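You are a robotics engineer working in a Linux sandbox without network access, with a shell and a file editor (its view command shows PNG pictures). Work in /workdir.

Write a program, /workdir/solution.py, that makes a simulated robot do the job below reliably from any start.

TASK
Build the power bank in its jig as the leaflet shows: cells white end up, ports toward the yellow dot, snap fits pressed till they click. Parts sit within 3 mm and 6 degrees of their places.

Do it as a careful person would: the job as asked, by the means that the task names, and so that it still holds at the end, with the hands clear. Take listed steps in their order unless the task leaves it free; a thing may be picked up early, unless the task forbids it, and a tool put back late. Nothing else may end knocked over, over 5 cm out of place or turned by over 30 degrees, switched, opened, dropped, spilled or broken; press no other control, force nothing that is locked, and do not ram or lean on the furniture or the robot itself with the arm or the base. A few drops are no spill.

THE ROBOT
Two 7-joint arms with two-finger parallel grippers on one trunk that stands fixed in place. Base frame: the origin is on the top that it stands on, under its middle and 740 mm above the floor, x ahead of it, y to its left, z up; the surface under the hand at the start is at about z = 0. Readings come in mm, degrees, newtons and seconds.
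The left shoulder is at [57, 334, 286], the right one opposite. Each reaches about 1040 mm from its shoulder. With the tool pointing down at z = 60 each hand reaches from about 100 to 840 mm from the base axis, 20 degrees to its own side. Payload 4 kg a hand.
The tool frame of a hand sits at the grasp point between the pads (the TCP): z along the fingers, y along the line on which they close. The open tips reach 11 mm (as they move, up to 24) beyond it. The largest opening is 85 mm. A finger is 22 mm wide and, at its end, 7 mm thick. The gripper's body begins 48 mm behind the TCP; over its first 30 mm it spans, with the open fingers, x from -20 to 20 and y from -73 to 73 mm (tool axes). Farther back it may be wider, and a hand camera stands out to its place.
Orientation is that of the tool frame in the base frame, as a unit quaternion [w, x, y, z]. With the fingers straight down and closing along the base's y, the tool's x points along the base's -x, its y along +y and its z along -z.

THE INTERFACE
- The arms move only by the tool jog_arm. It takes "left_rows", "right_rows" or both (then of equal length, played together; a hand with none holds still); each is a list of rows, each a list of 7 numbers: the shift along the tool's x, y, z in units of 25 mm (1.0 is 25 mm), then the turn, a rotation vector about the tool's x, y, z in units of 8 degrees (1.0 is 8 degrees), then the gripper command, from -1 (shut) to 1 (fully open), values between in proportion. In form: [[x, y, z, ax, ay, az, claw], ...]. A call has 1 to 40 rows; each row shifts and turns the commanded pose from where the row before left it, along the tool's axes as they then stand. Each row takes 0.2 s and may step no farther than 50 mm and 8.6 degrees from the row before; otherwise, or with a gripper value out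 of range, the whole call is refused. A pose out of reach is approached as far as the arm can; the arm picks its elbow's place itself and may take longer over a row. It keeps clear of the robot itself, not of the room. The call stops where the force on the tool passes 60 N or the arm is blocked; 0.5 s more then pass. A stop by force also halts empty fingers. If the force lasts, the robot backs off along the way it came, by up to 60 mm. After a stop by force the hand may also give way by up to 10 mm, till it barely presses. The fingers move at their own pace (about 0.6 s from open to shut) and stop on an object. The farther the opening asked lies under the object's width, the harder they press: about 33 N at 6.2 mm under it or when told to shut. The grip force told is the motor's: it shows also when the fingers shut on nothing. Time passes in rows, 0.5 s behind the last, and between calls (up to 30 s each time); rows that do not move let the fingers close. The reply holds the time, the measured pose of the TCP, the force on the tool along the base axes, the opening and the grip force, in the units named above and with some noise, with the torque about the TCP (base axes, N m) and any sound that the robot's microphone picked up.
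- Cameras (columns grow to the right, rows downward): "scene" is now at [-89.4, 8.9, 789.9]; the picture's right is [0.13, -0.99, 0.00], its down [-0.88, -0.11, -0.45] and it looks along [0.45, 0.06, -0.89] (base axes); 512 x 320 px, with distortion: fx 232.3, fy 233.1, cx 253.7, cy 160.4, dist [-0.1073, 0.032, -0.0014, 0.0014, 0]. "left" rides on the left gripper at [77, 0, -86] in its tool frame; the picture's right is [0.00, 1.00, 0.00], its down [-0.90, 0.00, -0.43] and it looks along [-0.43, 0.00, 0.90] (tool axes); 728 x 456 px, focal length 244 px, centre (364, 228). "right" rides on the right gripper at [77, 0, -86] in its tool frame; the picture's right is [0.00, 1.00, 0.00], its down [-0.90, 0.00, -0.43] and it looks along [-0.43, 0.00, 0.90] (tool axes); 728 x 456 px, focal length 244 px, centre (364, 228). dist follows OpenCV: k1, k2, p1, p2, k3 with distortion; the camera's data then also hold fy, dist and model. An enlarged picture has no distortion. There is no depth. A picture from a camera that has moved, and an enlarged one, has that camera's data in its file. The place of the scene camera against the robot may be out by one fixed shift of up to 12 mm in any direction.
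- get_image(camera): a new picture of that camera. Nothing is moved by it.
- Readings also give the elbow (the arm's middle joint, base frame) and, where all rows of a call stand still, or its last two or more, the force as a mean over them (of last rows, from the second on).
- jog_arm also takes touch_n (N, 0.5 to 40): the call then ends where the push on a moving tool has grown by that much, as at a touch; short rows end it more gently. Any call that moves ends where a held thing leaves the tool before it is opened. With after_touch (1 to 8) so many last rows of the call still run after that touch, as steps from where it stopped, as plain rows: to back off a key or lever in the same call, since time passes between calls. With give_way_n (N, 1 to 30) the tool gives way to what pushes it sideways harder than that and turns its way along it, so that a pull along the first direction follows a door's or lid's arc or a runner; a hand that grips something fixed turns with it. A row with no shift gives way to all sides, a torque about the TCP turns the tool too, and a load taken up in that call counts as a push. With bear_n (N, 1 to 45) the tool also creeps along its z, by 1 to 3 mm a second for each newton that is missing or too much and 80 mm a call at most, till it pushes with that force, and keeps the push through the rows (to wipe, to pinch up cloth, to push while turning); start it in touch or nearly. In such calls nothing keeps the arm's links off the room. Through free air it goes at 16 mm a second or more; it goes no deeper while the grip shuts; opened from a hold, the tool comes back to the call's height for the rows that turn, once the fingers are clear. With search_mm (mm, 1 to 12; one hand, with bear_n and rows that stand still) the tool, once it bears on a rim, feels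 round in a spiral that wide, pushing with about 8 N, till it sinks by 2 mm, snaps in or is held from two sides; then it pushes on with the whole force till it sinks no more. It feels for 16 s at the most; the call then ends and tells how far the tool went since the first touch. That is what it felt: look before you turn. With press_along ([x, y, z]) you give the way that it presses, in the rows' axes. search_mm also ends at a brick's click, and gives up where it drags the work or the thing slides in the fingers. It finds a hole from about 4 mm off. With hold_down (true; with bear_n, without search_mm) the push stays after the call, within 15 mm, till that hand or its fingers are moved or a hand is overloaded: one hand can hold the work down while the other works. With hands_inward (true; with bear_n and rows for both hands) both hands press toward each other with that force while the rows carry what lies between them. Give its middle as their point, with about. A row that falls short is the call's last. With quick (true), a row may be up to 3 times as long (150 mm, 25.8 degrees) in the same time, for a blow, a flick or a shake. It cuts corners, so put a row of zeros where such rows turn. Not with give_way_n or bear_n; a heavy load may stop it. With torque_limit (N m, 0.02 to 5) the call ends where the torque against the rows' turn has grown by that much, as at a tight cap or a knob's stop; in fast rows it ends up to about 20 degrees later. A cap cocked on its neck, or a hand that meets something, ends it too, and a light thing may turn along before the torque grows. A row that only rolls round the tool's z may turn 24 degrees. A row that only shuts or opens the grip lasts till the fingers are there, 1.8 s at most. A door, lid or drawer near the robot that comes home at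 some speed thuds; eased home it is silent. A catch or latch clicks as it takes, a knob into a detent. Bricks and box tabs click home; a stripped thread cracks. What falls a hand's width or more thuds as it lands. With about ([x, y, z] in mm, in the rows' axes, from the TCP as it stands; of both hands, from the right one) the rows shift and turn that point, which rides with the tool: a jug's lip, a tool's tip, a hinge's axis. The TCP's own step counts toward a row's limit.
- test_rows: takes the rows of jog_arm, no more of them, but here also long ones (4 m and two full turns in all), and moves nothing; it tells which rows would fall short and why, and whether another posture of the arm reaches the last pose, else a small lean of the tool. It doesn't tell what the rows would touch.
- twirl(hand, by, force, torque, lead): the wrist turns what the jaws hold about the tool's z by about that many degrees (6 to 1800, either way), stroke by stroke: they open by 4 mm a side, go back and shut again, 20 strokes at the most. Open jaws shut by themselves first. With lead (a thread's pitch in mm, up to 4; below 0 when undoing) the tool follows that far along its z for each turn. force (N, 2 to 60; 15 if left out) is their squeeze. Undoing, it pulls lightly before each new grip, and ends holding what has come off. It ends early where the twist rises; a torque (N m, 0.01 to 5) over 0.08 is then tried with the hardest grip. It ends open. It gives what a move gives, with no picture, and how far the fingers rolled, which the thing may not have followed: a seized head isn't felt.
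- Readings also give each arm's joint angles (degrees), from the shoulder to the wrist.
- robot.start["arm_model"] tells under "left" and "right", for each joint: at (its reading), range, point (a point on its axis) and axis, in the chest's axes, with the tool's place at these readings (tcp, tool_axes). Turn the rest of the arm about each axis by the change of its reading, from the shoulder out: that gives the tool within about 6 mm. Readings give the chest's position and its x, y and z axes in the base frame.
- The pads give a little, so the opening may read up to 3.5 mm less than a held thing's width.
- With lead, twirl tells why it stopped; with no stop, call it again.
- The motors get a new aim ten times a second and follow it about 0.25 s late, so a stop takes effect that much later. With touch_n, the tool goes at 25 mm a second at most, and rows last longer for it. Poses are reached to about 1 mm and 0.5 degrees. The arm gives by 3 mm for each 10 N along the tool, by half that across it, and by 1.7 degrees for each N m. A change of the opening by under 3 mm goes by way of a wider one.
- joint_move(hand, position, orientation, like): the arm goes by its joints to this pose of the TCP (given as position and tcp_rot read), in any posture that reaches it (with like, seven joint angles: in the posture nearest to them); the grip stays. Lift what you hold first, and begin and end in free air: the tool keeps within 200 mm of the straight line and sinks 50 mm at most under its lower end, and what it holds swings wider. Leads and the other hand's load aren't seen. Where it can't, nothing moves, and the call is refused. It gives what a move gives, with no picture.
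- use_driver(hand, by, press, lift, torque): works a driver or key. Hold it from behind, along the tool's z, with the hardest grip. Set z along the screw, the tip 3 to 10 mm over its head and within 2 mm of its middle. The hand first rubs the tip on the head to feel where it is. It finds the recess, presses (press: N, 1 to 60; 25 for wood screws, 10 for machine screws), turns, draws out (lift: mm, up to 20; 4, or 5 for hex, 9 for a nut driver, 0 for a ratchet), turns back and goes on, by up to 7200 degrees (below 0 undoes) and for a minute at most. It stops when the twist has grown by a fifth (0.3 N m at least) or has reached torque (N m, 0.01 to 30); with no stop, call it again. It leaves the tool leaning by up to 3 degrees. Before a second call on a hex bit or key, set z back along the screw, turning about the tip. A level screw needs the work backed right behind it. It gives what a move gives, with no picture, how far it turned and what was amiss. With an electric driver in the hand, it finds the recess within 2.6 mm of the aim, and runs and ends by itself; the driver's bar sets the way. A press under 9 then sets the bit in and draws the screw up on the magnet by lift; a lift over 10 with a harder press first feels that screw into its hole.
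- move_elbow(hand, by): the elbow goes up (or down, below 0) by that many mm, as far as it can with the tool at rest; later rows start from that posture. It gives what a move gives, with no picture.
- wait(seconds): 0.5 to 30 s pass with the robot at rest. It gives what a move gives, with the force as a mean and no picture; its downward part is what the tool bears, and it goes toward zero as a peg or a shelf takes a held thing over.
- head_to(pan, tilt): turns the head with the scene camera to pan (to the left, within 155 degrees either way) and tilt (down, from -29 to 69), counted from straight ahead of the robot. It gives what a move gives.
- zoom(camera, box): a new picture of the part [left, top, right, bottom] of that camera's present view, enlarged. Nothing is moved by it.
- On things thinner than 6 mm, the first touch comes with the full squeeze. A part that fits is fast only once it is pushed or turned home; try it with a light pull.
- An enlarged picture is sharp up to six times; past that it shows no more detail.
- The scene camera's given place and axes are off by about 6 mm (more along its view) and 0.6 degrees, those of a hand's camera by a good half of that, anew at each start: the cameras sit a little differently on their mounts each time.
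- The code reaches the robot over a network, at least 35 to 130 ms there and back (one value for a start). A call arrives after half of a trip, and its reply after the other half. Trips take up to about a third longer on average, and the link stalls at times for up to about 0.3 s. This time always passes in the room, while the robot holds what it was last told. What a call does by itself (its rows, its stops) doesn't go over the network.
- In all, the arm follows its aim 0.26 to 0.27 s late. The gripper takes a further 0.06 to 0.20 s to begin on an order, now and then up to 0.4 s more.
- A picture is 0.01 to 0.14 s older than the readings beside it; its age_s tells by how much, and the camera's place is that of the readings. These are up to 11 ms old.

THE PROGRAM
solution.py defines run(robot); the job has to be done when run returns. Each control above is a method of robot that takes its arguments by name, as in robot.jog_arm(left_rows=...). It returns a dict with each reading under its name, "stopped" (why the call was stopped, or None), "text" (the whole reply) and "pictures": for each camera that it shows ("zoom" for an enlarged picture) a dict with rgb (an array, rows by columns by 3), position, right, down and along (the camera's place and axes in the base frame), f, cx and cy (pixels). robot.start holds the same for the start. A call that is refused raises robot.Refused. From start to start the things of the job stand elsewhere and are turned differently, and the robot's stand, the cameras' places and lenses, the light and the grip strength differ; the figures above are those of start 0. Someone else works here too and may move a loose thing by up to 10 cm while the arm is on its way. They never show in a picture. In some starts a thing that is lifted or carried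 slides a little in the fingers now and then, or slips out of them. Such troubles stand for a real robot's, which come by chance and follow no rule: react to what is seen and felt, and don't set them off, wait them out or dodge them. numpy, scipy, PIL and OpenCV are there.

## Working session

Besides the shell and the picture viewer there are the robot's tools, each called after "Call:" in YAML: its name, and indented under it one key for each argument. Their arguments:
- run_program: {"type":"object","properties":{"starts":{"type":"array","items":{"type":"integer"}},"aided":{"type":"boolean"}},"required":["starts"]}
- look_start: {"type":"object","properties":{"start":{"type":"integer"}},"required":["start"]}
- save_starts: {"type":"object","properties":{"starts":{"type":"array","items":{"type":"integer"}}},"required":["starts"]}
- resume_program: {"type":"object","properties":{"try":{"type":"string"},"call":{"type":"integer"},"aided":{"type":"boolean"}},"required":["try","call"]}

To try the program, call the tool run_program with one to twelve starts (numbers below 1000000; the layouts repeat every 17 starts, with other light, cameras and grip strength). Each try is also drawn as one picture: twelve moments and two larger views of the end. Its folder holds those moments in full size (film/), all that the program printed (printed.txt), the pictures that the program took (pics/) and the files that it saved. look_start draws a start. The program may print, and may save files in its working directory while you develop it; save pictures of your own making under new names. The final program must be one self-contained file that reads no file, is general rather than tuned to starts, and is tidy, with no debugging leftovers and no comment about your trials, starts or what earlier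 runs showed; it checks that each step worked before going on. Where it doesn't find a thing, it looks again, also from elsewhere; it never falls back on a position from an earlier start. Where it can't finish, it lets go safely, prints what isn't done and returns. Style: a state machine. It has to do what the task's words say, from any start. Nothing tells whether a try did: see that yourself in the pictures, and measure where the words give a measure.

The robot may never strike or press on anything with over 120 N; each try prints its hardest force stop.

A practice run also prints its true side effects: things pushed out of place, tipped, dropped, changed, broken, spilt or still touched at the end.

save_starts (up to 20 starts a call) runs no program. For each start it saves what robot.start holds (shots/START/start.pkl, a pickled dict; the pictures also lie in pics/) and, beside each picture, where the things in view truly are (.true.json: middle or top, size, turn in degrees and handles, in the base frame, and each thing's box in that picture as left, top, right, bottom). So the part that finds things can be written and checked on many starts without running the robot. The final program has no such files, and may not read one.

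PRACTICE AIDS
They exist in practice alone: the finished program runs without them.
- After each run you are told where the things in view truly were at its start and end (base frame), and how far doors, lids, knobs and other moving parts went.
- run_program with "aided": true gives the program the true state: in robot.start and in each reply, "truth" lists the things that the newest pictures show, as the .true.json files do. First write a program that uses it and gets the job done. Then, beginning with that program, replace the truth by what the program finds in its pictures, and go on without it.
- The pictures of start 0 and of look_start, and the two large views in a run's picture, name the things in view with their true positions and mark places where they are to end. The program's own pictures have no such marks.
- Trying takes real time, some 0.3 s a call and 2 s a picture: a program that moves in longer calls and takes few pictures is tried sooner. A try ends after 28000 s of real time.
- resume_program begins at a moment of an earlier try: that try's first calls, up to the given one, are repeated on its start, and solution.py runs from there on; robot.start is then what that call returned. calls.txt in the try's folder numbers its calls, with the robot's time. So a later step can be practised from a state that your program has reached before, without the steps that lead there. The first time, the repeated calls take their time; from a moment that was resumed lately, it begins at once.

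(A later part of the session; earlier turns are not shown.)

Call:
run_program:
  starts: [141,142,143,147]
  aided: true

```text
start 141: the program ran to its end; ended at 525 s after 278 calls; force stops 0; side effects: none; picture: runs/038_start141/film.png
truly, at the start (base frame, mm): purple cell middle [352.0, 363.0, 33.0], turned 35.0 degrees; purple cell middle [526.0, 332.0, 33.0], turned 125.0 degrees; purple cell middle [402.0, 310.0, 33.0], turned -12.0 degrees; purple cell middle [460.0, 239.0, 37.0], turned 69.0 degrees; purple cell middle [400.0, 207.0, 33.0], turned 174.0 degrees; purple cell middle [273.0, 17.0, 33.0], turned -14.0 degrees; red cell holder middle [211.0, 100.0, 9.0], turned -79.0 degrees; white bottom cap middle [139.0, 240.0, 7.0], turned -164.0 degrees; black cell holder middle [350.0, 170.0, 13.0], turned -180.0 degrees; charge board middle [108.0, 52.0, 7.0], turned 79.0 degrees; torch reflector middle [317.0, -187.0, 6.0], turned -176.0 degrees; teal sleeve middle [431.0, -163.0, 46.0], turned 18.0 degrees; white top cap middle [356.0, -329.0, 5.0], turned -169.0 degrees; orange button middle [236.0, -73.0, 5.0], turned -163.0 degrees; yellow torch lens middle [450.0, -12.0, 5.0], turned 141.0 degrees; dust stopper middle [494.0, 40.0, 7.0], turned 178.0 degrees
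truly, at the end (base frame, mm): purple cell middle [352.0, 363.0, 33.0], turned 35.0 degrees; purple cell middle [526.0, 332.0, 33.0], turned 125.0 degrees; purple cell middle [402.0, 310.0, 33.0], turned -12.0 degrees; purple cell middle [460.0, 239.0, 37.0], turned 69.0 degrees; purple cell middle [400.0, 207.0, 33.0], turned 174.0 degrees; purple cell middle [273.0, 17.0, 33.0], turned -14.0 degrees; red cell holder middle [211.0, 100.0, 9.0], turned -79.0 degrees; white bottom cap middle [380.0, 30.0, 19.0], turned 90.0 degrees; black cell holder middle [350.0, 170.0, 13.0], turned -180.0 degrees; charge board middle [108.0, 52.0, 7.0], turned 79.0 degrees; teal sleeve middle [380.0, 30.0, 65.0], turned -90.0 degrees; white top cap middle [356.0, -329.0, 5.0], turned -169.0 degrees; orange button middle [236.0, -73.0, 5.0], turned -163.0 degrees; yellow torch lens middle [450.0, -12.0, 5.0], turned 141.0 degrees; dust stopper middle [494.0, 40.0, 7.0], turned 178.0 degrees; dust stopper middle [208.0, -139.0, 7.0], turned -50.0 degrees
CARRY: DEV drop
CARRY: DEV drop
CARRY: DEV drop
The power bank is built.

start 142: the program ran to its end; ended at 503 s after 275 calls; force stops 0; side effects: none; picture: runs/038_start142/film.png
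truly, at the start (base frame, mm): purple cell middle [612.0, 265.0, 33.0], turned -42.0 degrees; purple cell middle [368.0, 117.0, 33.0], turned 15.0 degrees; purple cell middle [544.0, 188.0, 33.0], turned 27.0 degrees; purple cell middle [232.0, 61.0, 33.0], turned 152.0 degrees; purple cell middle [279.0, 33.0, 33.0], turned 158.0 degrees; purple cell middle [377.0, -244.0, 33.0], turned -51.0 degrees; red cell holder middle [232.0, 158.0, 9.0], turned -165.0 degrees; white bottom cap middle [177.0, -21.0, 7.0], turned 0.0 degrees; black cell holder middle [493.0, -54.0, 13.0], turned -101.0 degrees; charge board middle [382.0, -432.0, 7.0], turned -90.0 degrees; teal sleeve middle [487.0, -327.0, 46.0], turned 83.0 degrees; white top cap middle [332.0, -427.0, 5.0], turned 103.0 degrees; orange button middle [315.0, 18.0, 5.0], turned 54.0 degrees; yellow torch lens middle [506.0, -224.0, 5.0], turned -113.0 degrees; dust stopper middle [337.0, -162.0, 7.0], turned -163.0 degrees; dust stopper middle [429.0, -437.0, 7.0], turned 81.0 degrees
truly, at the end (base frame, mm): purple cell middle [612.0, 265.0, 33.0], turned -42.0 degrees; purple cell middle [368.0, 117.0, 33.0], turned 15.0 degrees; purple cell middle [544.0, 188.0, 33.0], turned 27.0 degrees; purple cell middle [232.0, 61.0, 33.0], turned 152.0 degrees; purple cell middle [279.0, 33.0, 33.0], turned 158.0 degrees; purple cell middle [377.0, -244.0, 33.0], turned -51.0 degrees; red cell holder middle [232.0, 158.0, 9.0], turned -165.0 degrees; white bottom cap middle [380.0, -70.0, 19.0], turned 90.0 degrees; black cell holder middle [493.0, -54.0, 13.0], turned -101.0 degrees; charge board middle [382.0, -432.0, 7.0], turned -90.0 degrees; torch reflector middle [170.0, -67.0, 6.0], turned -153.0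 degrees; teal sleeve middle [380.0, -70.0, 65.0], turned 90.0 degrees; white top cap middle [332.0, -427.0, 5.0], turned 103.0 degrees; orange button middle [315.0, 18.0, 5.0], turned 54.0 degrees; yellow torch lens middle [506.0, -224.0, 5.0], turned -113.0 degrees; dust stopper middle [337.0, -162.0, 7.0], turned -163.0 degrees
CARRY: DEV drop
CARRY: DEV drop
CARRY: DEV drop
The power bank is built.

start 143: the program ran to its end; ended at 801 s after 422 calls; force stops 0; side effects: none; picture: runs/038_start143/film.png
truly, at the start (base frame, mm): purple cell middle [435.0, 290.0, 33.0], turned 176.0 degrees; purple cell middle [298.0, 242.0, 33.0], turned 72.0 degrees; purple cell middle [383.0, 136.0, 33.0], turned -162.0 degrees; purple cell middle [460.0, 139.0, 37.0], turned 69.0 degrees; purple cell middle [295.0, 125.0, 33.0], turned -133.0 degrees; purple cell middle [432.0, -29.0, 33.0], turned 95.0 degrees; red cell holder middle [247.0, -16.0, 9.0], turned -22.0 degrees; white bottom cap middle [155.0, 163.0, 7.0], turned -61.0 degrees; black cell holder middle [222.0, -113.0, 13.0], turned -13.0 degrees; charge board middle [240.0, -292.0, 10.0], turned 1.0 degrees; teal sleeve middle [460.0, -173.0, 46.0], turned -96.0 degrees; white top cap middle [466.0, -340.0, 5.0], turned -153.0 degrees; orange button middle [382.0, -191.0, 5.0], turned 81.0 degrees; yellow torch lens middle [315.0, -380.0, 5.0], turned -177.0 degrees; dust stopper middle [203.0, -164.0, 7.0], turned -70.0 degrees; dust stopper middle [368.0, -248.0, 7.0], turned -93.0 degrees
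truly, at the end (base frame, mm): purple cell middle [435.0, 290.0, 33.0], turned 176.0 degrees; purple cell middle [298.0, 242.0, 33.0], turned 72.0 degrees; purple cell middle [383.0, 136.0, 33.0], turned -162.0 degrees; purple cell middle [460.0, 139.0, 37.0], turned 69.0 degrees; purple cell middle [295.0, 125.0, 33.0], turned -133.0 degrees; purple cell middle [432.0, -29.0, 33.0], turned 95.0 degrees; red cell holder middle [247.0, -16.0, 9.0], turned -22.0 degrees; white bottom cap middle [380.0, -70.0, 19.0], turned -90.0 degrees; black cell holder middle [222.0, -113.0, 13.0], turned -13.0 degrees; charge board middle [240.0, -292.0, 10.0], turned 1.0 degrees; torch reflector middle [107.0, -270.0, 6.0], turned -128.0 degrees; teal sleeve middle [560.0, -467.0, 14.0], turned -21.0 degrees; white top cap middle [466.0, -340.0, 5.0], turned -153.0 degrees; orange button middle [382.0, -191.0, 5.0], turned 81.0 degrees; yellow torch lens middle [315.0, -380.0, 5.0], turned -177.0 degrees; dust stopper middle [368.0, -248.0, 7.0], turned -93.0 degrees
CARRY: DEV drop
CARRY: DEV drop
TAKE: stopped in row 3 (right hand): the held thing left the tool; the commanded pose is now the measured one
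The sleeve is not where it was seen.
CARRY: DEV drop
TAKE: stopped in row 3 (right hand): the held thing left the tool; the commanded pose is now the measured one
DETOUR: stopped in row 4 (right hand): the held thing left the tool; the commanded pose is now the measured one
dev time cap

start 147: the program ran to its end; ended at 529 s after 295 calls; force stops 0; side effects: none; picture: runs/038_start147/film.png
truly, at the start (base frame, mm): purple cell middle [374.0, 226.0, 33.0], turned 106.0 degrees; purple cell middle [375.0, 64.0, 33.0], turned 118.0 degrees; purple cell middle [585.0, 84.0, 33.0], turned -146.0 degrees; purple cell middle [510.0, 28.0, 33.0], turned -102.0 degrees; purple cell middle [460.0, 6.0, 37.0], turned 122.0 degrees; purple cell middle [407.0, -320.0, 33.0], turned -170.0 degrees; red cell holder middle [231.0, -168.0, 9.0], turned 55.0 degrees; white bottom cap middle [459.0, -214.0, 7.0], turned -82.0 degrees; black cell holder middle [183.0, 78.0, 13.0], turned 136.0 degrees; charge board middle [368.0, -500.0, 7.0], turned 107.0 degrees; torch reflector middle [471.0, -312.0, 6.0], turned -150.0 degrees; teal sleeve middle [478.0, -423.0, 46.0], turned -93.0 degrees; orange button middle [284.0, -537.0, 5.0], turned -56.0 degrees; yellow torch lens middle [285.0, -268.0, 5.0], turned 64.0 degrees; dust stopper middle [316.0, -393.0, 7.0], turned -49.0 degrees; dust stopper middle [272.0, -451.0, 7.0], turned -169.0 degrees
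truly, at the end (base frame, mm): 
CARRY: DEV drop
The fingers did not shut on the sleeve.
CARRY: DEV drop
CARRY: DEV drop
DETOUR: the sleeve left the fingers
The power bank is built.
```

```bash
cd /workdir; ls; ls src dev; wc -l src/*; ls runs | tail -20
```

```text
__pycache__
all.py
dev
pics
runs
shots
solution.py
src
start0
dev:
a.py
bias.py
build.sh
cal0.pkl
cal1.pkl
cal1.py
cal10.pkl
cal11.pkl
cal13.pkl
cal14.pkl
cal15.pkl
cal16.pkl
cal2.pkl
cal3.pkl
cal4.pkl
cal5.pkl
cal6.pkl
cal7.pkl
cal8.pkl
cal9.pkl
close_black_cell_holder.pkl
close_bottom_cap.pkl
close_button.pkl
close_charge_board.pkl
close_dust_stopper.pkl
close_red_cell_holder.pkl
close_sleeve.pkl
close_top_cap.pkl
close_torch_lens.pkl
close_torch_reflector.pkl
collect.py
data.py
dims.py
drop.py
dry.py
dv.py
e1.py
e2.py
e3.py
e4.py
e5.py
e6.py
e7.py
ed.py
ex1.py
exp.py
exp1.py
exp2.py
fix.py
fix0.py
found0.pkl
found1.pkl
found10.pkl
found11.pkl
found13.pkl
found14.pkl
found15.pkl
found16.pkl
found2.pkl
found3.pkl
found4.pkl
found5.pkl
found6.pkl
found7.pkl
found8.pkl
found9.pkl
h.py
kin.py
lay.pkl
layouts.py
lg.sh
lib0.py
lib1.py
log.py
m.py
mech.py
mk.py
mont.py
p.py
plan.py
plans.py
pst.py
px.pkl
px.py
r.py
resume.py
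sim.py
src_v1
src_v2
src_v3
src_v4
src_v5
src_v6
src_v7
src_v8
src_v9
state.py
t.py
topple.py
tr.py
u.py
v.py
x.py
x0.py
x1.py

src:
a_head.py
b_view.py
c_models.py
d_fit.py
e_find.py
f_bench.py
g_arm.py
h_plan.py
i_build.py
   102 src/a_head.py
   143 src/b_view.py
   310 src/c_models.py
   150 src/d_fit.py
   361 src/e_find.py
   220 src/f_bench.py
   289 src/g_arm.py
   337 src/h_plan.py
   564 src/i_build.py
  2476 total
035_start134
035_start135
035_start136
036_start126
037_start137
037_start138
037_start139
037_start140
037_start141
037_start142
037_start143
037_start144
037_start145
037_start146
037_start147
037_start148
038_start141
038_start142
038_start143
038_start147
```

```bash
cd /workdir; cat src/i_build.py
```

```text
# ------------------------------------------------------------------ the job

class State(Enum):
    """Each state is run by the Builder's method of that name, which returns the next state."""
    SURVEY = "survey"
    CHOOSE = "choose"
    SEARCH = "search"
    EXAMINE = "examine"
    TAKE = "take"
    CARRY = "carry"
    DETOUR = "detour"
    HAND_OVER = "hand_over"
    INSERT = "insert"
    PRESS = "press"
    REFASTEN = "refasten"
    INSPECT = "inspect"
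    ADVANCE = "advance"
    WITHDRAW = "withdraw"
    DONE = "done"


class Builder:
    STATES_PER_STEP, JAMS_PER_STEP = 120, 12
    NUDGES = ((0, 0), (0, 0), (0.8, 0), (0, 0), (-0.8, 0), (0, 0.7), (0, 0), (0, -0.7))

    def __init__(self, robot):
        self.start, self.sounds = robot.start, []
        readings = dict(robot.start)
        self.arms = [Arm(robot, side, readings, self.sounds) for side in ("left", "right")]
        self.steps = [kind for kind in LEAFLET_STEPS for _ in kind.places]
        self.bench = self.planner = None
        self.arm = None            # the arm that works
        self.grasp = None
        self.measured = None       # the thing that the arm has just examined
        self.held = None           # the pose in the tool's frame of what the arm holds
        self.seat = None           # the pose in its place that it is carried to
        self.lookouts = []         # the places from which a missing part is yet to be looked for
        self.search_shifts = cycle(np.array([(0, 0), (-40, 80), (40, -80)]))
        self.visited = []          # the poses gone to in this step to examine things
        self.budget = self.STATES_PER_STEP
        self.jams = 0              # how often the step's part would not go in
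        self.on_rim = False        # whether it was felt to rest on the rim of its place
        self.setbacks = 0          # how often a move has failed with what is held
        self.doubts = []

    @property
    def kind(self):
        return self.steps[0]

    @property
    def leeway(self):
        """How much higher than planned a part's seat is taken to be when it stops short again and again."""
        return 0.25 * max(self.jams - 3, 0)

    def run(self):
        state = State.SURVEY
        while state is not State.DONE:
            self.budget -= 1
            if (self.budget < 0 or self.jams > self.JAMS_PER_STEP) and state is not State.ADVANCE:
                state = State.WITHDRAW
            try:
                state = getattr(self, state.value)()
            except Trouble as trouble:
                print(f"{state.name}: {trouble}")
                state = self.recover(state)
        for doubt in self.doubts:
            print(doubt)
        left = ", ".join(kind.name for kind in self.steps)
        print(f"Not built in: {left}." if left else "The power bank is built.")

    # Getting about

    def route(self, arm, goal, then=()):
        """A way for an arm that leaves room for what it holds to slide."""
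        load = None
        if arm is self.arm and self.held is not None:
            kind = self.grasp.thing.kind
            load = apply(self.held, kind.corners)
            load = np.r_[load, load + (0, 0, min(bite(kind, self.held), LONGEST_SLIDE))]
        return self.planner.route(arm, goal, load, then)

    def travel(self, arm, goal, then=()):
        way = self.route(arm, goal, then)
        if way is None:
            raise Trouble(f"the {arm.side} arm has no clear way")
        arm.go(way)

    def could_go(self, arm, goal):
        """Whether an empty hand has a way to goal once the other is at its station."""
        return self.planner.route(arm, goal, other_at=self.planner.stations[self.planner.other(arm)]) is not None

    def work_with(self, arm):
        """Sends the other arm to its station, or else up."""
        for other in self.arms:
            station = self.planner.stations[other]
            if other is not arm and gap(other.aim, station)[0] > 20:
                self.arm, way = other, self.route(other, station)
                if way:
                    other.go(way)
                elif other.aim[2, 3] < 230:
                    other.lift(240 - other.aim[2, 3])
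        self.arm = arm

    def still_holds(self):
        return self.arm.width > max(self.grasp.width - 4.5, 0.8)

    def check_hold(self):
        if not self.still_holds():
            raise Trouble(f"the {self.grasp.thing.kind.name} left the fingers")

    def has_clicked(self):
        """Whether the step's part has been heard to snap in, and nothing to come apart."""
        return self.sounds.count("snap") > self.sounds.count("pop")

    def has_popped(self):
        """Whether a snap fit has been heard to come apart, and not to snap in again."""
        return "pop" in self.sounds and self.sounds.count("snap") - self.sounds.count("pop") < self.kind.snaps

    # Finding the jig and the parts

    def survey(self):
        jig = self.locate_jig()
        x, y = jig.pose[:2, 3]
        overviews, jig_views = [], {}

        def overlook(arm, aside):
            arm.fly(tool_down(440, y + aside * arm.sign, 364, 90 * arm.sign))
            overviews.append((arm, arm.look(box=np.add([154, 0, 574, 263], [54 * arm.sign, 0] * 2))))
            return arm.aim

        waiting = {arm: overlook(arm, 437) for arm in self.arms}
        for arm, view in overviews:
            arm.mat_hue = view.ground_hue()
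        for arm in self.arms:
            overlook(arm, 137)
            jig_views[arm] = []
            for ahead, aside, height, yaw in ((30, 70, 240, 90), (0, 0, 140, 180), (0, -50, 140, 90), (0, 0, 140, 0)):
                arm.fly(tool_down(x + ahead, y + aside * arm.sign, height, yaw * arm.sign))
                jig_views[arm].append(arm.look(jig.corners, 14))
            arm.fly(waiting[arm])
        jig.pose, errors, used, residue = calibrate(jig_views, jig.pose)
        if used < 3 or residue > 0.8:
            raise Trouble("the views of the jig do not agree")
        for arm, view in overviews:
            arm.mount_error = errors[arm]
            view.remount(arm.mount_error)
        self.bench = Bench(jig, [view for _, view in overviews])
        self.planner = Planner(self.bench, self.arms)
        return State.CHOOSE

    def locate_jig(self):
        unmoved = [arm for arm in self.arms if np.array_equal(arm.reading("position"), self.start[f"{arm.side}_position"])]
        found = [jig for arm in unmoved for jig in [find_jig(arm.view_of(self.start["pictures"][arm.side]))] if jig]
        for yaw, arm in product((90, 180, 20), self.arms):
            if not found:
                arm.fly(tool_down(420, 110 * arm.sign, 370, yaw * arm.sign))
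                found = [jig for jig in [find_jig(arm.look(box=[64, 0, 664, 376]))] if jig]
                arm.fly(tool_down(440, 270 * arm.sign, 370, 90 * arm.sign))
        if not found:
            raise Trouble("the jig is not in sight")
        return max(found, key=attrgetter("score"))

    def choose(self):
        """Picks the next thing to take, and goes to look at it unless it has just been examined from there."""
        if not self.steps:
            return State.WITHDRAW
        measured, self.measured = self.measured, None
        for grasp in (grasp for things in self.next_things() for grasp in islice(self.grasps_of(things, measured), 25)):
            if grasp.thing is measured and grasp.arm is self.arm and max(gap(self.arm.aim, grasp.hover)) < 25:
                self.grasp = grasp
                return State.TAKE
            lookout = self.planner.lookout(grasp)
            if lookout is not None and self.could_go(grasp.arm, lookout):
                self.grasp = grasp
                self.visited.append(grasp.hover)
                self.work_with(grasp.arm)
                self.arm.opening = grasp.opening
                self.travel(self.arm, lookout, (grasp.hover, grasp.tool, shift(z=90) @ grasp.tool))
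                return State.EXAMINE
        return State.SEARCH

    def next_things(self):
        """Yields groups of things of which one is to be taken: first what is in the way, then the step's parts."""
        bench = self.bench
        urgent = bench.in_the_way(self.kind)
        if len(bench.built) < 2:
            urgent += self.planner.hemmed_in()
        for things in [[thing] for thing in urgent] + [bench.parts(self.kind)]:
            yield from ([other] for thing in things for other in bench.lying_on(thing))
            yield things
            yield from ([other] for thing in things for other in self.planner.crowding(thing))

    def grasps_of(self, things, measured):
        """The grasps of these things; one at hand is favoured, one that has come to nothing before is not."""
        def favour(grasp):
            gaps = [gap(T, grasp.hover) for T in [grasp.arm.aim] + self.visited]
            at_hand, *tried = [distance < 15 and angle < 10 for distance, angle in gaps]
            return (25 * (grasp.arm is self.arm) + 110 * (at_hand and grasp.thing is measured) - 70 * sum(tried)
                    - 220 * (grasp.plain and not own))

        own = all(thing.kind is self.kind for thing in things)
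        for grasp in self.planner.grasps(things, favour):
            grasp.detours = max(grasp.detours, not own)
            yield grasp

    def search(self):
        """Looks for missing parts from one more place."""
        if not self.lookouts:
            self.bench.rejected.clear()
            self.plan_search()
        point, height, yaw = self.lookouts.pop(0)
        options = []
        for arm, turned, back in product(self.arms, range(0, 360, 30), (-70, -10, 50, 120, 200)):
            tool = tool_down(*point[:2], height, turned) @ shift(back)
            if arm.reaches(tool) and tool[0, 3] > 150:
                cost = arm.strain(tool) + 0.3 * abs(back + 70) + 0.2 * abs(wrap(turned - yaw * arm.sign))
                options.append((cost - 20 * (arm is self.arm), arm, tool))
        for _, arm, tool in sorted(options, key=itemgetter(0))[:30]:
            if self.could_go(arm, tool):
                self.work_with(arm)
                self.travel(arm, tool)
                self.bench.update(arm.look([(*point[:2], 0)], 0.55 * height))
                break
        return State.CHOOSE

    def plan_search(self, *first):
        """Lists points to look at, each with the height and the heading to look from: these, the jig, all the bench."""
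        plate = self.bench.plate
        beside_jig = [apply(plate, (0, y, 0)) for y in (45, -45)]
        middle = (0, plate[1, 3]) + next(self.search_shifts)
        all_over = [middle + (x, y) for y in (-130, 130, -390, 390) for x in (190, 460)]
        self.lookouts = ([(point, 200, 90) for point in (*first, *beside_jig)] + [(point, 310, 180) for point in first]
                         + [(point, 290, yaw) for yaw in (20, 180) for point in all_over])

    # Taking a part

    def examine(self):
        """Measures the chosen thing from two places."""
        arm, bench, sought = self.arm, self.bench, self.grasp.thing
        views = [arm.look(sought.corners, 55)]
        bench.update(views[0])
        faint = sought if sought.kind.glossy and (bare_share(sought, views[0]) or 0) < 0.6 else None
        thing = next((thing for thing in bench.parts(sought.kind) if thing is sought or thing.overlaps(sought)), faint)
        if thing is not None:
            arm.settle(self.grasp.hover, 2.5)
            views.append(arm.look(thing.corners, 25))
            bench.forget(thing)
            thing = measure(thing, views, bench.others(), thing.kind in bench.fallen)
        if thing is None or thing.score < 0.45:
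            print(f"The {sought.kind.name} is not where it was seen.")
            return self.look_again(sought)
        if thing.kind is self.kind and bench.is_seated(thing) and self.jams < 2 and not self.on_rim:
            return State.INSPECT
        self.take_note(thing, views)
        self.measured = thing
        return State.CHOOSE

    def look_again(self, thing):
        """Gives up a sighting, and looks round its place from higher up."""
        self.bench.reject(thing)
        self.arm.rise(90, 45)
        self.bench.update(self.arm.look([thing.middle], 150))
        return State.CHOOSE

    def take_note(self, thing, views):
        """Puts a measured thing among the loose ones, and measures its close neighbours too."""
        bench = self.bench
        thing.score = max(thing.score, 0.8)
        bench.loose = [other for other in bench.loose if other.kind is not thing.kind or not other.overlaps(thing)]
        bench.loose.append(thing)
        for other in bench.loose:
            if not other.examined and other.distance_to(thing) < 22:
                closer = measure(other, views, bench.others(other))
                other.pose = closer.pose if closer.score > max(other.score - 0.25, 0.55) else other.pose

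    def take(self):
        arm, grasp = self.arm, self.grasp
        thing = grasp.thing
        arm.opening = grasp.opening
        arm.follow([grasp.hover], 25)
        arm.settle(grasp.hover @ shift(z=33))
        if arm.feel(grasp.tool, 5, 3) and gap(arm.now, grasp.tool)[0] > 2:
            raise Trouble(f"the fingers met something at the {thing.kind.name}")
        held = grasp.held
        if bite(thing.kind, held) < 6 and arm.now[2, 3] > arm.aim[2, 3] + 0.4:
            arm.aim_at(arm.aim)
        held[[0, 2], 3] = (inv(arm.now) @ thing.pose)[[0, 2], 3]
        arm.set_fingers(0)
        if grasp.rough:
            grasp.width = min(arm.width, grasp.width)
            held = squared(thing.kind, held, arm.width) if thing.kind.long else held
        if not self.still_holds() or arm.width > grasp.width + 2:
            print(f"The fingers did not shut on the {thing.kind.name}.")
            arm.set_fingers(grasp.opening)
            arm.follow([grasp.hover], 12)
            self.plan_search(thing.middle)
            return self.look_again(thing)
        if grasp.hanging is not None:
            held, grasp.width = grasp.hanging, 0
        self.held, self.seat, self.lookouts, self.setbacks, self.on_rim = held, None, [], 0, False
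        self.bench.loose.remove(thing)
        if not arm.lift(14):
            self.let_go()
            self.bench.loose.append(thing)
            raise Trouble(f"the {thing.kind.name} does not come free")
        return State.CARRY

    def carry(self):
        """Takes the held part over its place, and looks how it sits in the fingers."""
        arm, grasp = self.arm, self.grasp
        kind = grasp.thing.kind
        self.check_hold()
        self.seat = None if grasp.detours else self.planner.seat_for(arm, kind, self.held, grasp.width)
        if self.seat is None:
            return State.HAND_OVER if kind.long and quarter_turns(grasp.stance) else State.DETOUR
        over = shift(z=kind.entry + np.clip(bite(kind, self.held), 12, LONGEST_SLIDE) + 3)
        if kind is CELL:
            over = shift(-42, 0, TRAVEL_HEIGHT + 14 - self.seat[2, 3])      # where the other cells do not hide it
        tool = over @ self.seat @ inv(self.held)
        way = self.route(arm, tool, (self.seat @ inv(self.held),))
        if way is None or self.setbacks > 3:
            return State.DETOUR
        arm.go(way)
        if not self.look_in_hand():
            return State.DETOUR
        fits = self.planner.seat_for(arm, kind, self.held, grasp.width) is not None
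        return State.INSERT if fits else State.DETOUR

    def look_in_hand(self):
        """Measures how the held part sits in the fingers.  Tells whether it looks as it should."""
        arm, kind = self.arm, self.grasp.thing.kind
        view = arm.look(apply(arm.aim @ self.held, kind.corners), 14)
        self.check_hold()
        fit = measure_held(kind, self.held, view)
        if fit.support > 0.6:
            self.held = fit.pose
        return fit.support > 0.6 or self.jams > 3

    def detour(self):
        """Puts the held part down on the free mat, to take it anew."""
        arm, grasp = self.arm, self.grasp
        kind, self.seat = grasp.thing.kind, None
        grasp.detours, self.jams = max(grasp.detours, 1), self.jams + (not grasp.detours)
        depth = bite(kind, self.held)
        for place in islice(self.planner.resting_places(grasp, self.held), self.setbacks, self.setbacks + 12):
            tool = place @ inv(self.held)
            way = self.route(arm, shift(z=min(depth, LONGEST_SLIDE) + 6) @ tool, (tool,))
            if way:
                break
        else:
            raise Trouble(f"there is no free spot for the {kind.name}")
        arm.go(way)
        arm.feel(shift(z=-5) @ tool, 2, 1.5)
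        self.check_hold()
        self.let_go()
        self.bench.loose.append(Thing(kind, place, 0.8, examined=True))
        arm.follow([arm.aim @ shift(z=-20 - depth)], 10)
        return State.CHOOSE

    def hand_over(self):
        """Lets the other hand take a long part that has rolled over, so that it can be put down the right way up."""
        giver, kind = self.arm, self.grasp.thing.kind
        taker = self.planner.other(giver)
        width = kind.size[1]
        taker.opening = width + 20
        self.travel(taker, self.planner.stations[taker])
        for meeting, taken in self.planner.meetings(giver, taker, kind, self.held)[self.setbacks:][:20]:
            way, tool = self.route(giver, meeting @ inv(self.held)), meeting @ inv(taken)
            if way and self.planner.route(taker, tool @ shift(z=-STANDOFF), other_at=way.goal):
                break
        else:
            return State.DETOUR
        giver.go(way)
        self.look_in_hand()
        tool = giver.now @ self.held @ inv(taken)
        self.travel(taker, tool @ shift(z=-STANDOFF), (tool,))
        taker.settle(tool @ shift(z=-30))
        met = taker.feel(tool, 5)
        taker.set_fingers(taker.opening if met else 0)
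        if abs(taker.width - width) > 3.5:
            taker.set_fingers(width + 20)
            taker.follow([taker.aim @ shift(z=-STANDOFF)], 20)
            raise Trouble(f"the {taker.side} hand did not get hold of the {kind.name}")
        self.let_go()
        self.arm, self.held = taker, taken
        self.grasp = replace(self.grasp, arm=taker, width=width, stance=UPRIGHT)
        giver.follow([giver.aim @ shift(z=-STANDOFF)], 20)
        self.travel(giver, self.planner.stations[giver])
        return State.CARRY

    def let_go(self):
        self.arm.set_fingers(self.grasp.width + 9)
        self.held = None

    # Building it in

    def insert(self):
        """Lowers the part into its place.  Where it catches on a rim, the hand gives way, or tries again beside it."""
        arm, kind = self.arm, self.kind
        tool = self.seat @ shift(*self.NUDGES[self.jams % len(self.NUDGES)]) @ inv(self.held)
        entry = shift(z=kind.entry + 3) @ tool
        slid = max(self.held[2, 3] - self.grasp.held[2, 3], 0)
        heard = len(self.sounds)

        def stops_short(by):
            return arm.now[2, 3] - tool[2, 3] > by and self.still_holds() and "snap" not in self.sounds[heard:]

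        arm.settle(shift(z=max(arm.aim[2, 3] - entry[2, 3], 0)) @ entry)
        if not arm.feel(entry, 4, 5):
            arm.settle(entry)
            if not arm.feel(shift(z=-4 - slid) @ tool, 3, 1.3):
                self.jams += 3
                raise Trouble(f"the {kind.name} does not meet its seat")
            if stops_short(1.6):
                arm.bear(7, 1.4 + (arm.now[2, 3] - tool[2, 3]) / 14)
        self.check_hold()
        if stops_short(12 if kind is CELL else min(kind.entry - 1.1, 2.4) + self.leeway):      # a cell drops in by itself
            self.jams += 1
            self.grasp.detours = int(self.jams % 3 == 0)
            raise Trouble(f"the {kind.name} stops {arm.now[2, 3] - tool[2, 3]:.1f} mm short of its seat")
        if kind is BOTTOM_CAP and not self.has_clicked():
            arm.rise(1)      # off its catch, which the opening fingers might else jolt shut half way
        self.let_go()
        tips = apply(arm.aim, box_corners(hand_boxes(arm.opening)))[:, 2].min()
        arm.rise(self.seat[2, 3] + kind.size[2] + (7 if kind.press else 40) - tips, 20)
        if kind.snaps and self.has_clicked() and kind not in HOUSING:
            return State.ADVANCE
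        return State.PRESS if kind.press else State.INSPECT

    def press(self):
        """Feels the part's height with the finger tips and presses it home, harder and harder till it clicks."""
        arm, kind = self.arm, self.kind
        x, height, opening, least = kind.press
        homes = [self.bench.seat(kind) @ tool_down(x, 0, height + finger_reach(opening), yaw) for yaw in (0, 180)]
        home = min(homes, key=lambda home: gap(arm.aim, home)[1])
        arm.set_fingers(opening)
        for force in (least, least + 3, least + 8, least + 16):
            arm.settle(shift(z=6) @ home, 1.3)
            touched = arm.feel(shift(z=-3) @ home, 2, 0.6)
            felt, fast = arm.now[2, 3] - home[2, 3], self.has_clicked()
            self.on_rim = touched and felt > kind.entry - 0.8 + self.leeway and not fast
            if self.on_rim or not touched:
                arm.rise(12)
                return State.INSPECT
            proud = arm.bear(min(force, 12) if fast and felt < 2 else force, lift=7) - home[2, 3]
            if self.has_popped():
                return State.REFASTEN
            if proud < 2.5 + self.leeway and (self.has_clicked() or not kind.snaps):
                if kind in HOUSING and fast and felt > 0.6:
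                    self.bench.excess += min(felt, proud + 0.5)
                return State.ADVANCE
        if self.has_clicked():
            self.doubts.append(f"The {kind.name} has clicked, but stands {proud:.1f} mm too high.")
        elif proud < 1.2 and (self.jams > 2 or kind not in self.bench.fallen):
            self.doubts.append(f"The {kind.name} sits in its place, but no click was heard.")
        else:
            return State.INSPECT
        return State.ADVANCE

    def refasten(self):
        """Gently takes hold of the snap fits built in before, the newest first, till the loose one clicks again."""
        arm, built = self.arm, self.bench.built
        newest = Thing(self.kind, self.bench.seat(self.kind))
        obstacles, heard = np.r_[self.bench.obstacles(), newest.surface], len(self.sounds)
        for thing in [thing for thing in reversed(built) if thing.kind.snaps]:
            x, tips, width = thing.kind.grip
            height = tips + 17 * (thing.kind.size[2] > 20) + finger_reach(width)
            tool = min((thing.pose @ tool_down(x, 0, height, yaw) for yaw in (0, 180)), key=arm.strain)
            if "snap" not in self.sounds[heard:] and room_for(tool, hand_boxes(width + 4), obstacles) > 1:
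                over = shift(z=max(other.top for other in built + [newest]) + 40 - tool[2, 3]) @ tool
                arm.opening = width + 12
                self.travel(arm, over, (tool,))
                if not arm.feel(tool, 3):
                    arm.set_fingers(width - 1.5)
                    arm.rest()
                    arm.set_fingers(width + 12)
                arm.follow([over], 20)
        if "snap" not in self.sounds[heard:]:
            self.sounds.remove("pop")
            self.doubts.append(f"A snap fit came apart while the {self.kind.name} was built in.")
        return State.PRESS if self.kind.press else State.ADVANCE

    def inspect(self):
        """Looks whether the step's part sits in its place.  If it lies otherwise, it is taken up again."""
        arm, bench, kind = self.arm, self.bench, self.kind
        seated = Thing(kind, bench.seat(kind))
        if kind is CELL and shows_seated(seated, arm.look(seated.corners, 10), bench.built):
            return State.ADVANCE
        arm.opening = kind.grip[2] + 14
        hover = min((seated.pose @ tool_down(0, 0, kind.size[2] + 70, yaw) for yaw in (0, 180)), key=arm.strain)
        views = []
        for tool in (hover @ shift(0, 45, -50), hover):
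            self.travel(arm, tool)
            views.append(arm.look(seated.corners, 30))
        thing = measure(seated, views, bench.others(), kind in bench.fallen)
        self.jams += 1
        if thing.score < 0.45:
            bench.fallen.add(kind)
            self.plan_search(seated.middle)
            return State.SEARCH
        if bench.is_seated(thing) and (self.jams < 3 and not self.on_rim or self.has_clicked()):
            self.travel(arm, hover @ shift(z=35))
            return State.PRESS if kind.press else State.ADVANCE
        self.take_note(thing, views)
        return State.CHOOSE

    def advance(self):
        if self.has_popped() and self.budget > 0:
            return State.REFASTEN
        self.bench.build_in(self.steps.pop(0))
        self.sounds.clear()
        self.budget, self.jams, self.lookouts, self.visited = self.STATES_PER_STEP, 0, [], []
        return State.CHOOSE

    # When things go wrong, and at the end

    def recover(self, state):
        """Backs the working arm off and tells where to take the job up again."""
        if state is State.WITHDRAW:
            self.setbacks += 1
            return State.WITHDRAW if self.setbacks < 8 else State.DONE
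        if state is State.SURVEY:
            self.budget -= self.STATES_PER_STEP // 3
            return State.SURVEY
        arm, held = self.arm, self.held
        lost = held is not None and not self.still_holds()
        try:
            height = self.kind.entry + 10 if state is State.INSERT else 20
            stuck = not lost and (state is State.INSERT or arm.now[2, 3] < 200) and not arm.lift(height)
            if lost or stuck and held is not None:
                self.let_go()
                arm.rise(height + 20)
        except Trouble as trouble:
            print(trouble)
        if self.held is not None:
            self.setbacks += state is not State.INSERT
            return State.CARRY
        if held is None:
            return State.INSPECT if state in (State.INSERT, State.PRESS, State.INSPECT) else State.CHOOSE
        self.bench.fallen.add(self.grasp.thing.kind)
        place = apply(arm.now @ held, self.grasp.thing.kind.middle)
        self.plan_search(place)
        over_seat = self.seat is not None and np.linalg.norm(place[:2] - self.seat[:2, 3]) < 12
        return State.INSPECT if over_seat else State.SEARCH

    def withdraw(self):
        """Puts down what is still held, on the free mat or else right where it is, and takes the hands clear."""
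        arm = self.arm
        if self.held is not None and self.still_holds():
            if self.setbacks < 4:
                self.detour()
            else:
                arm.feel(shift(z=-apply(arm.aim @ self.held, self.grasp.thing.kind.corners)[:, 2].min()) @ arm.aim, 2)
                self.let_go()
                arm.lift(60)
        if self.bench is not None:
            self.work_with(None)
        return State.DONE


def run(robot):
    Builder(robot).run()
```

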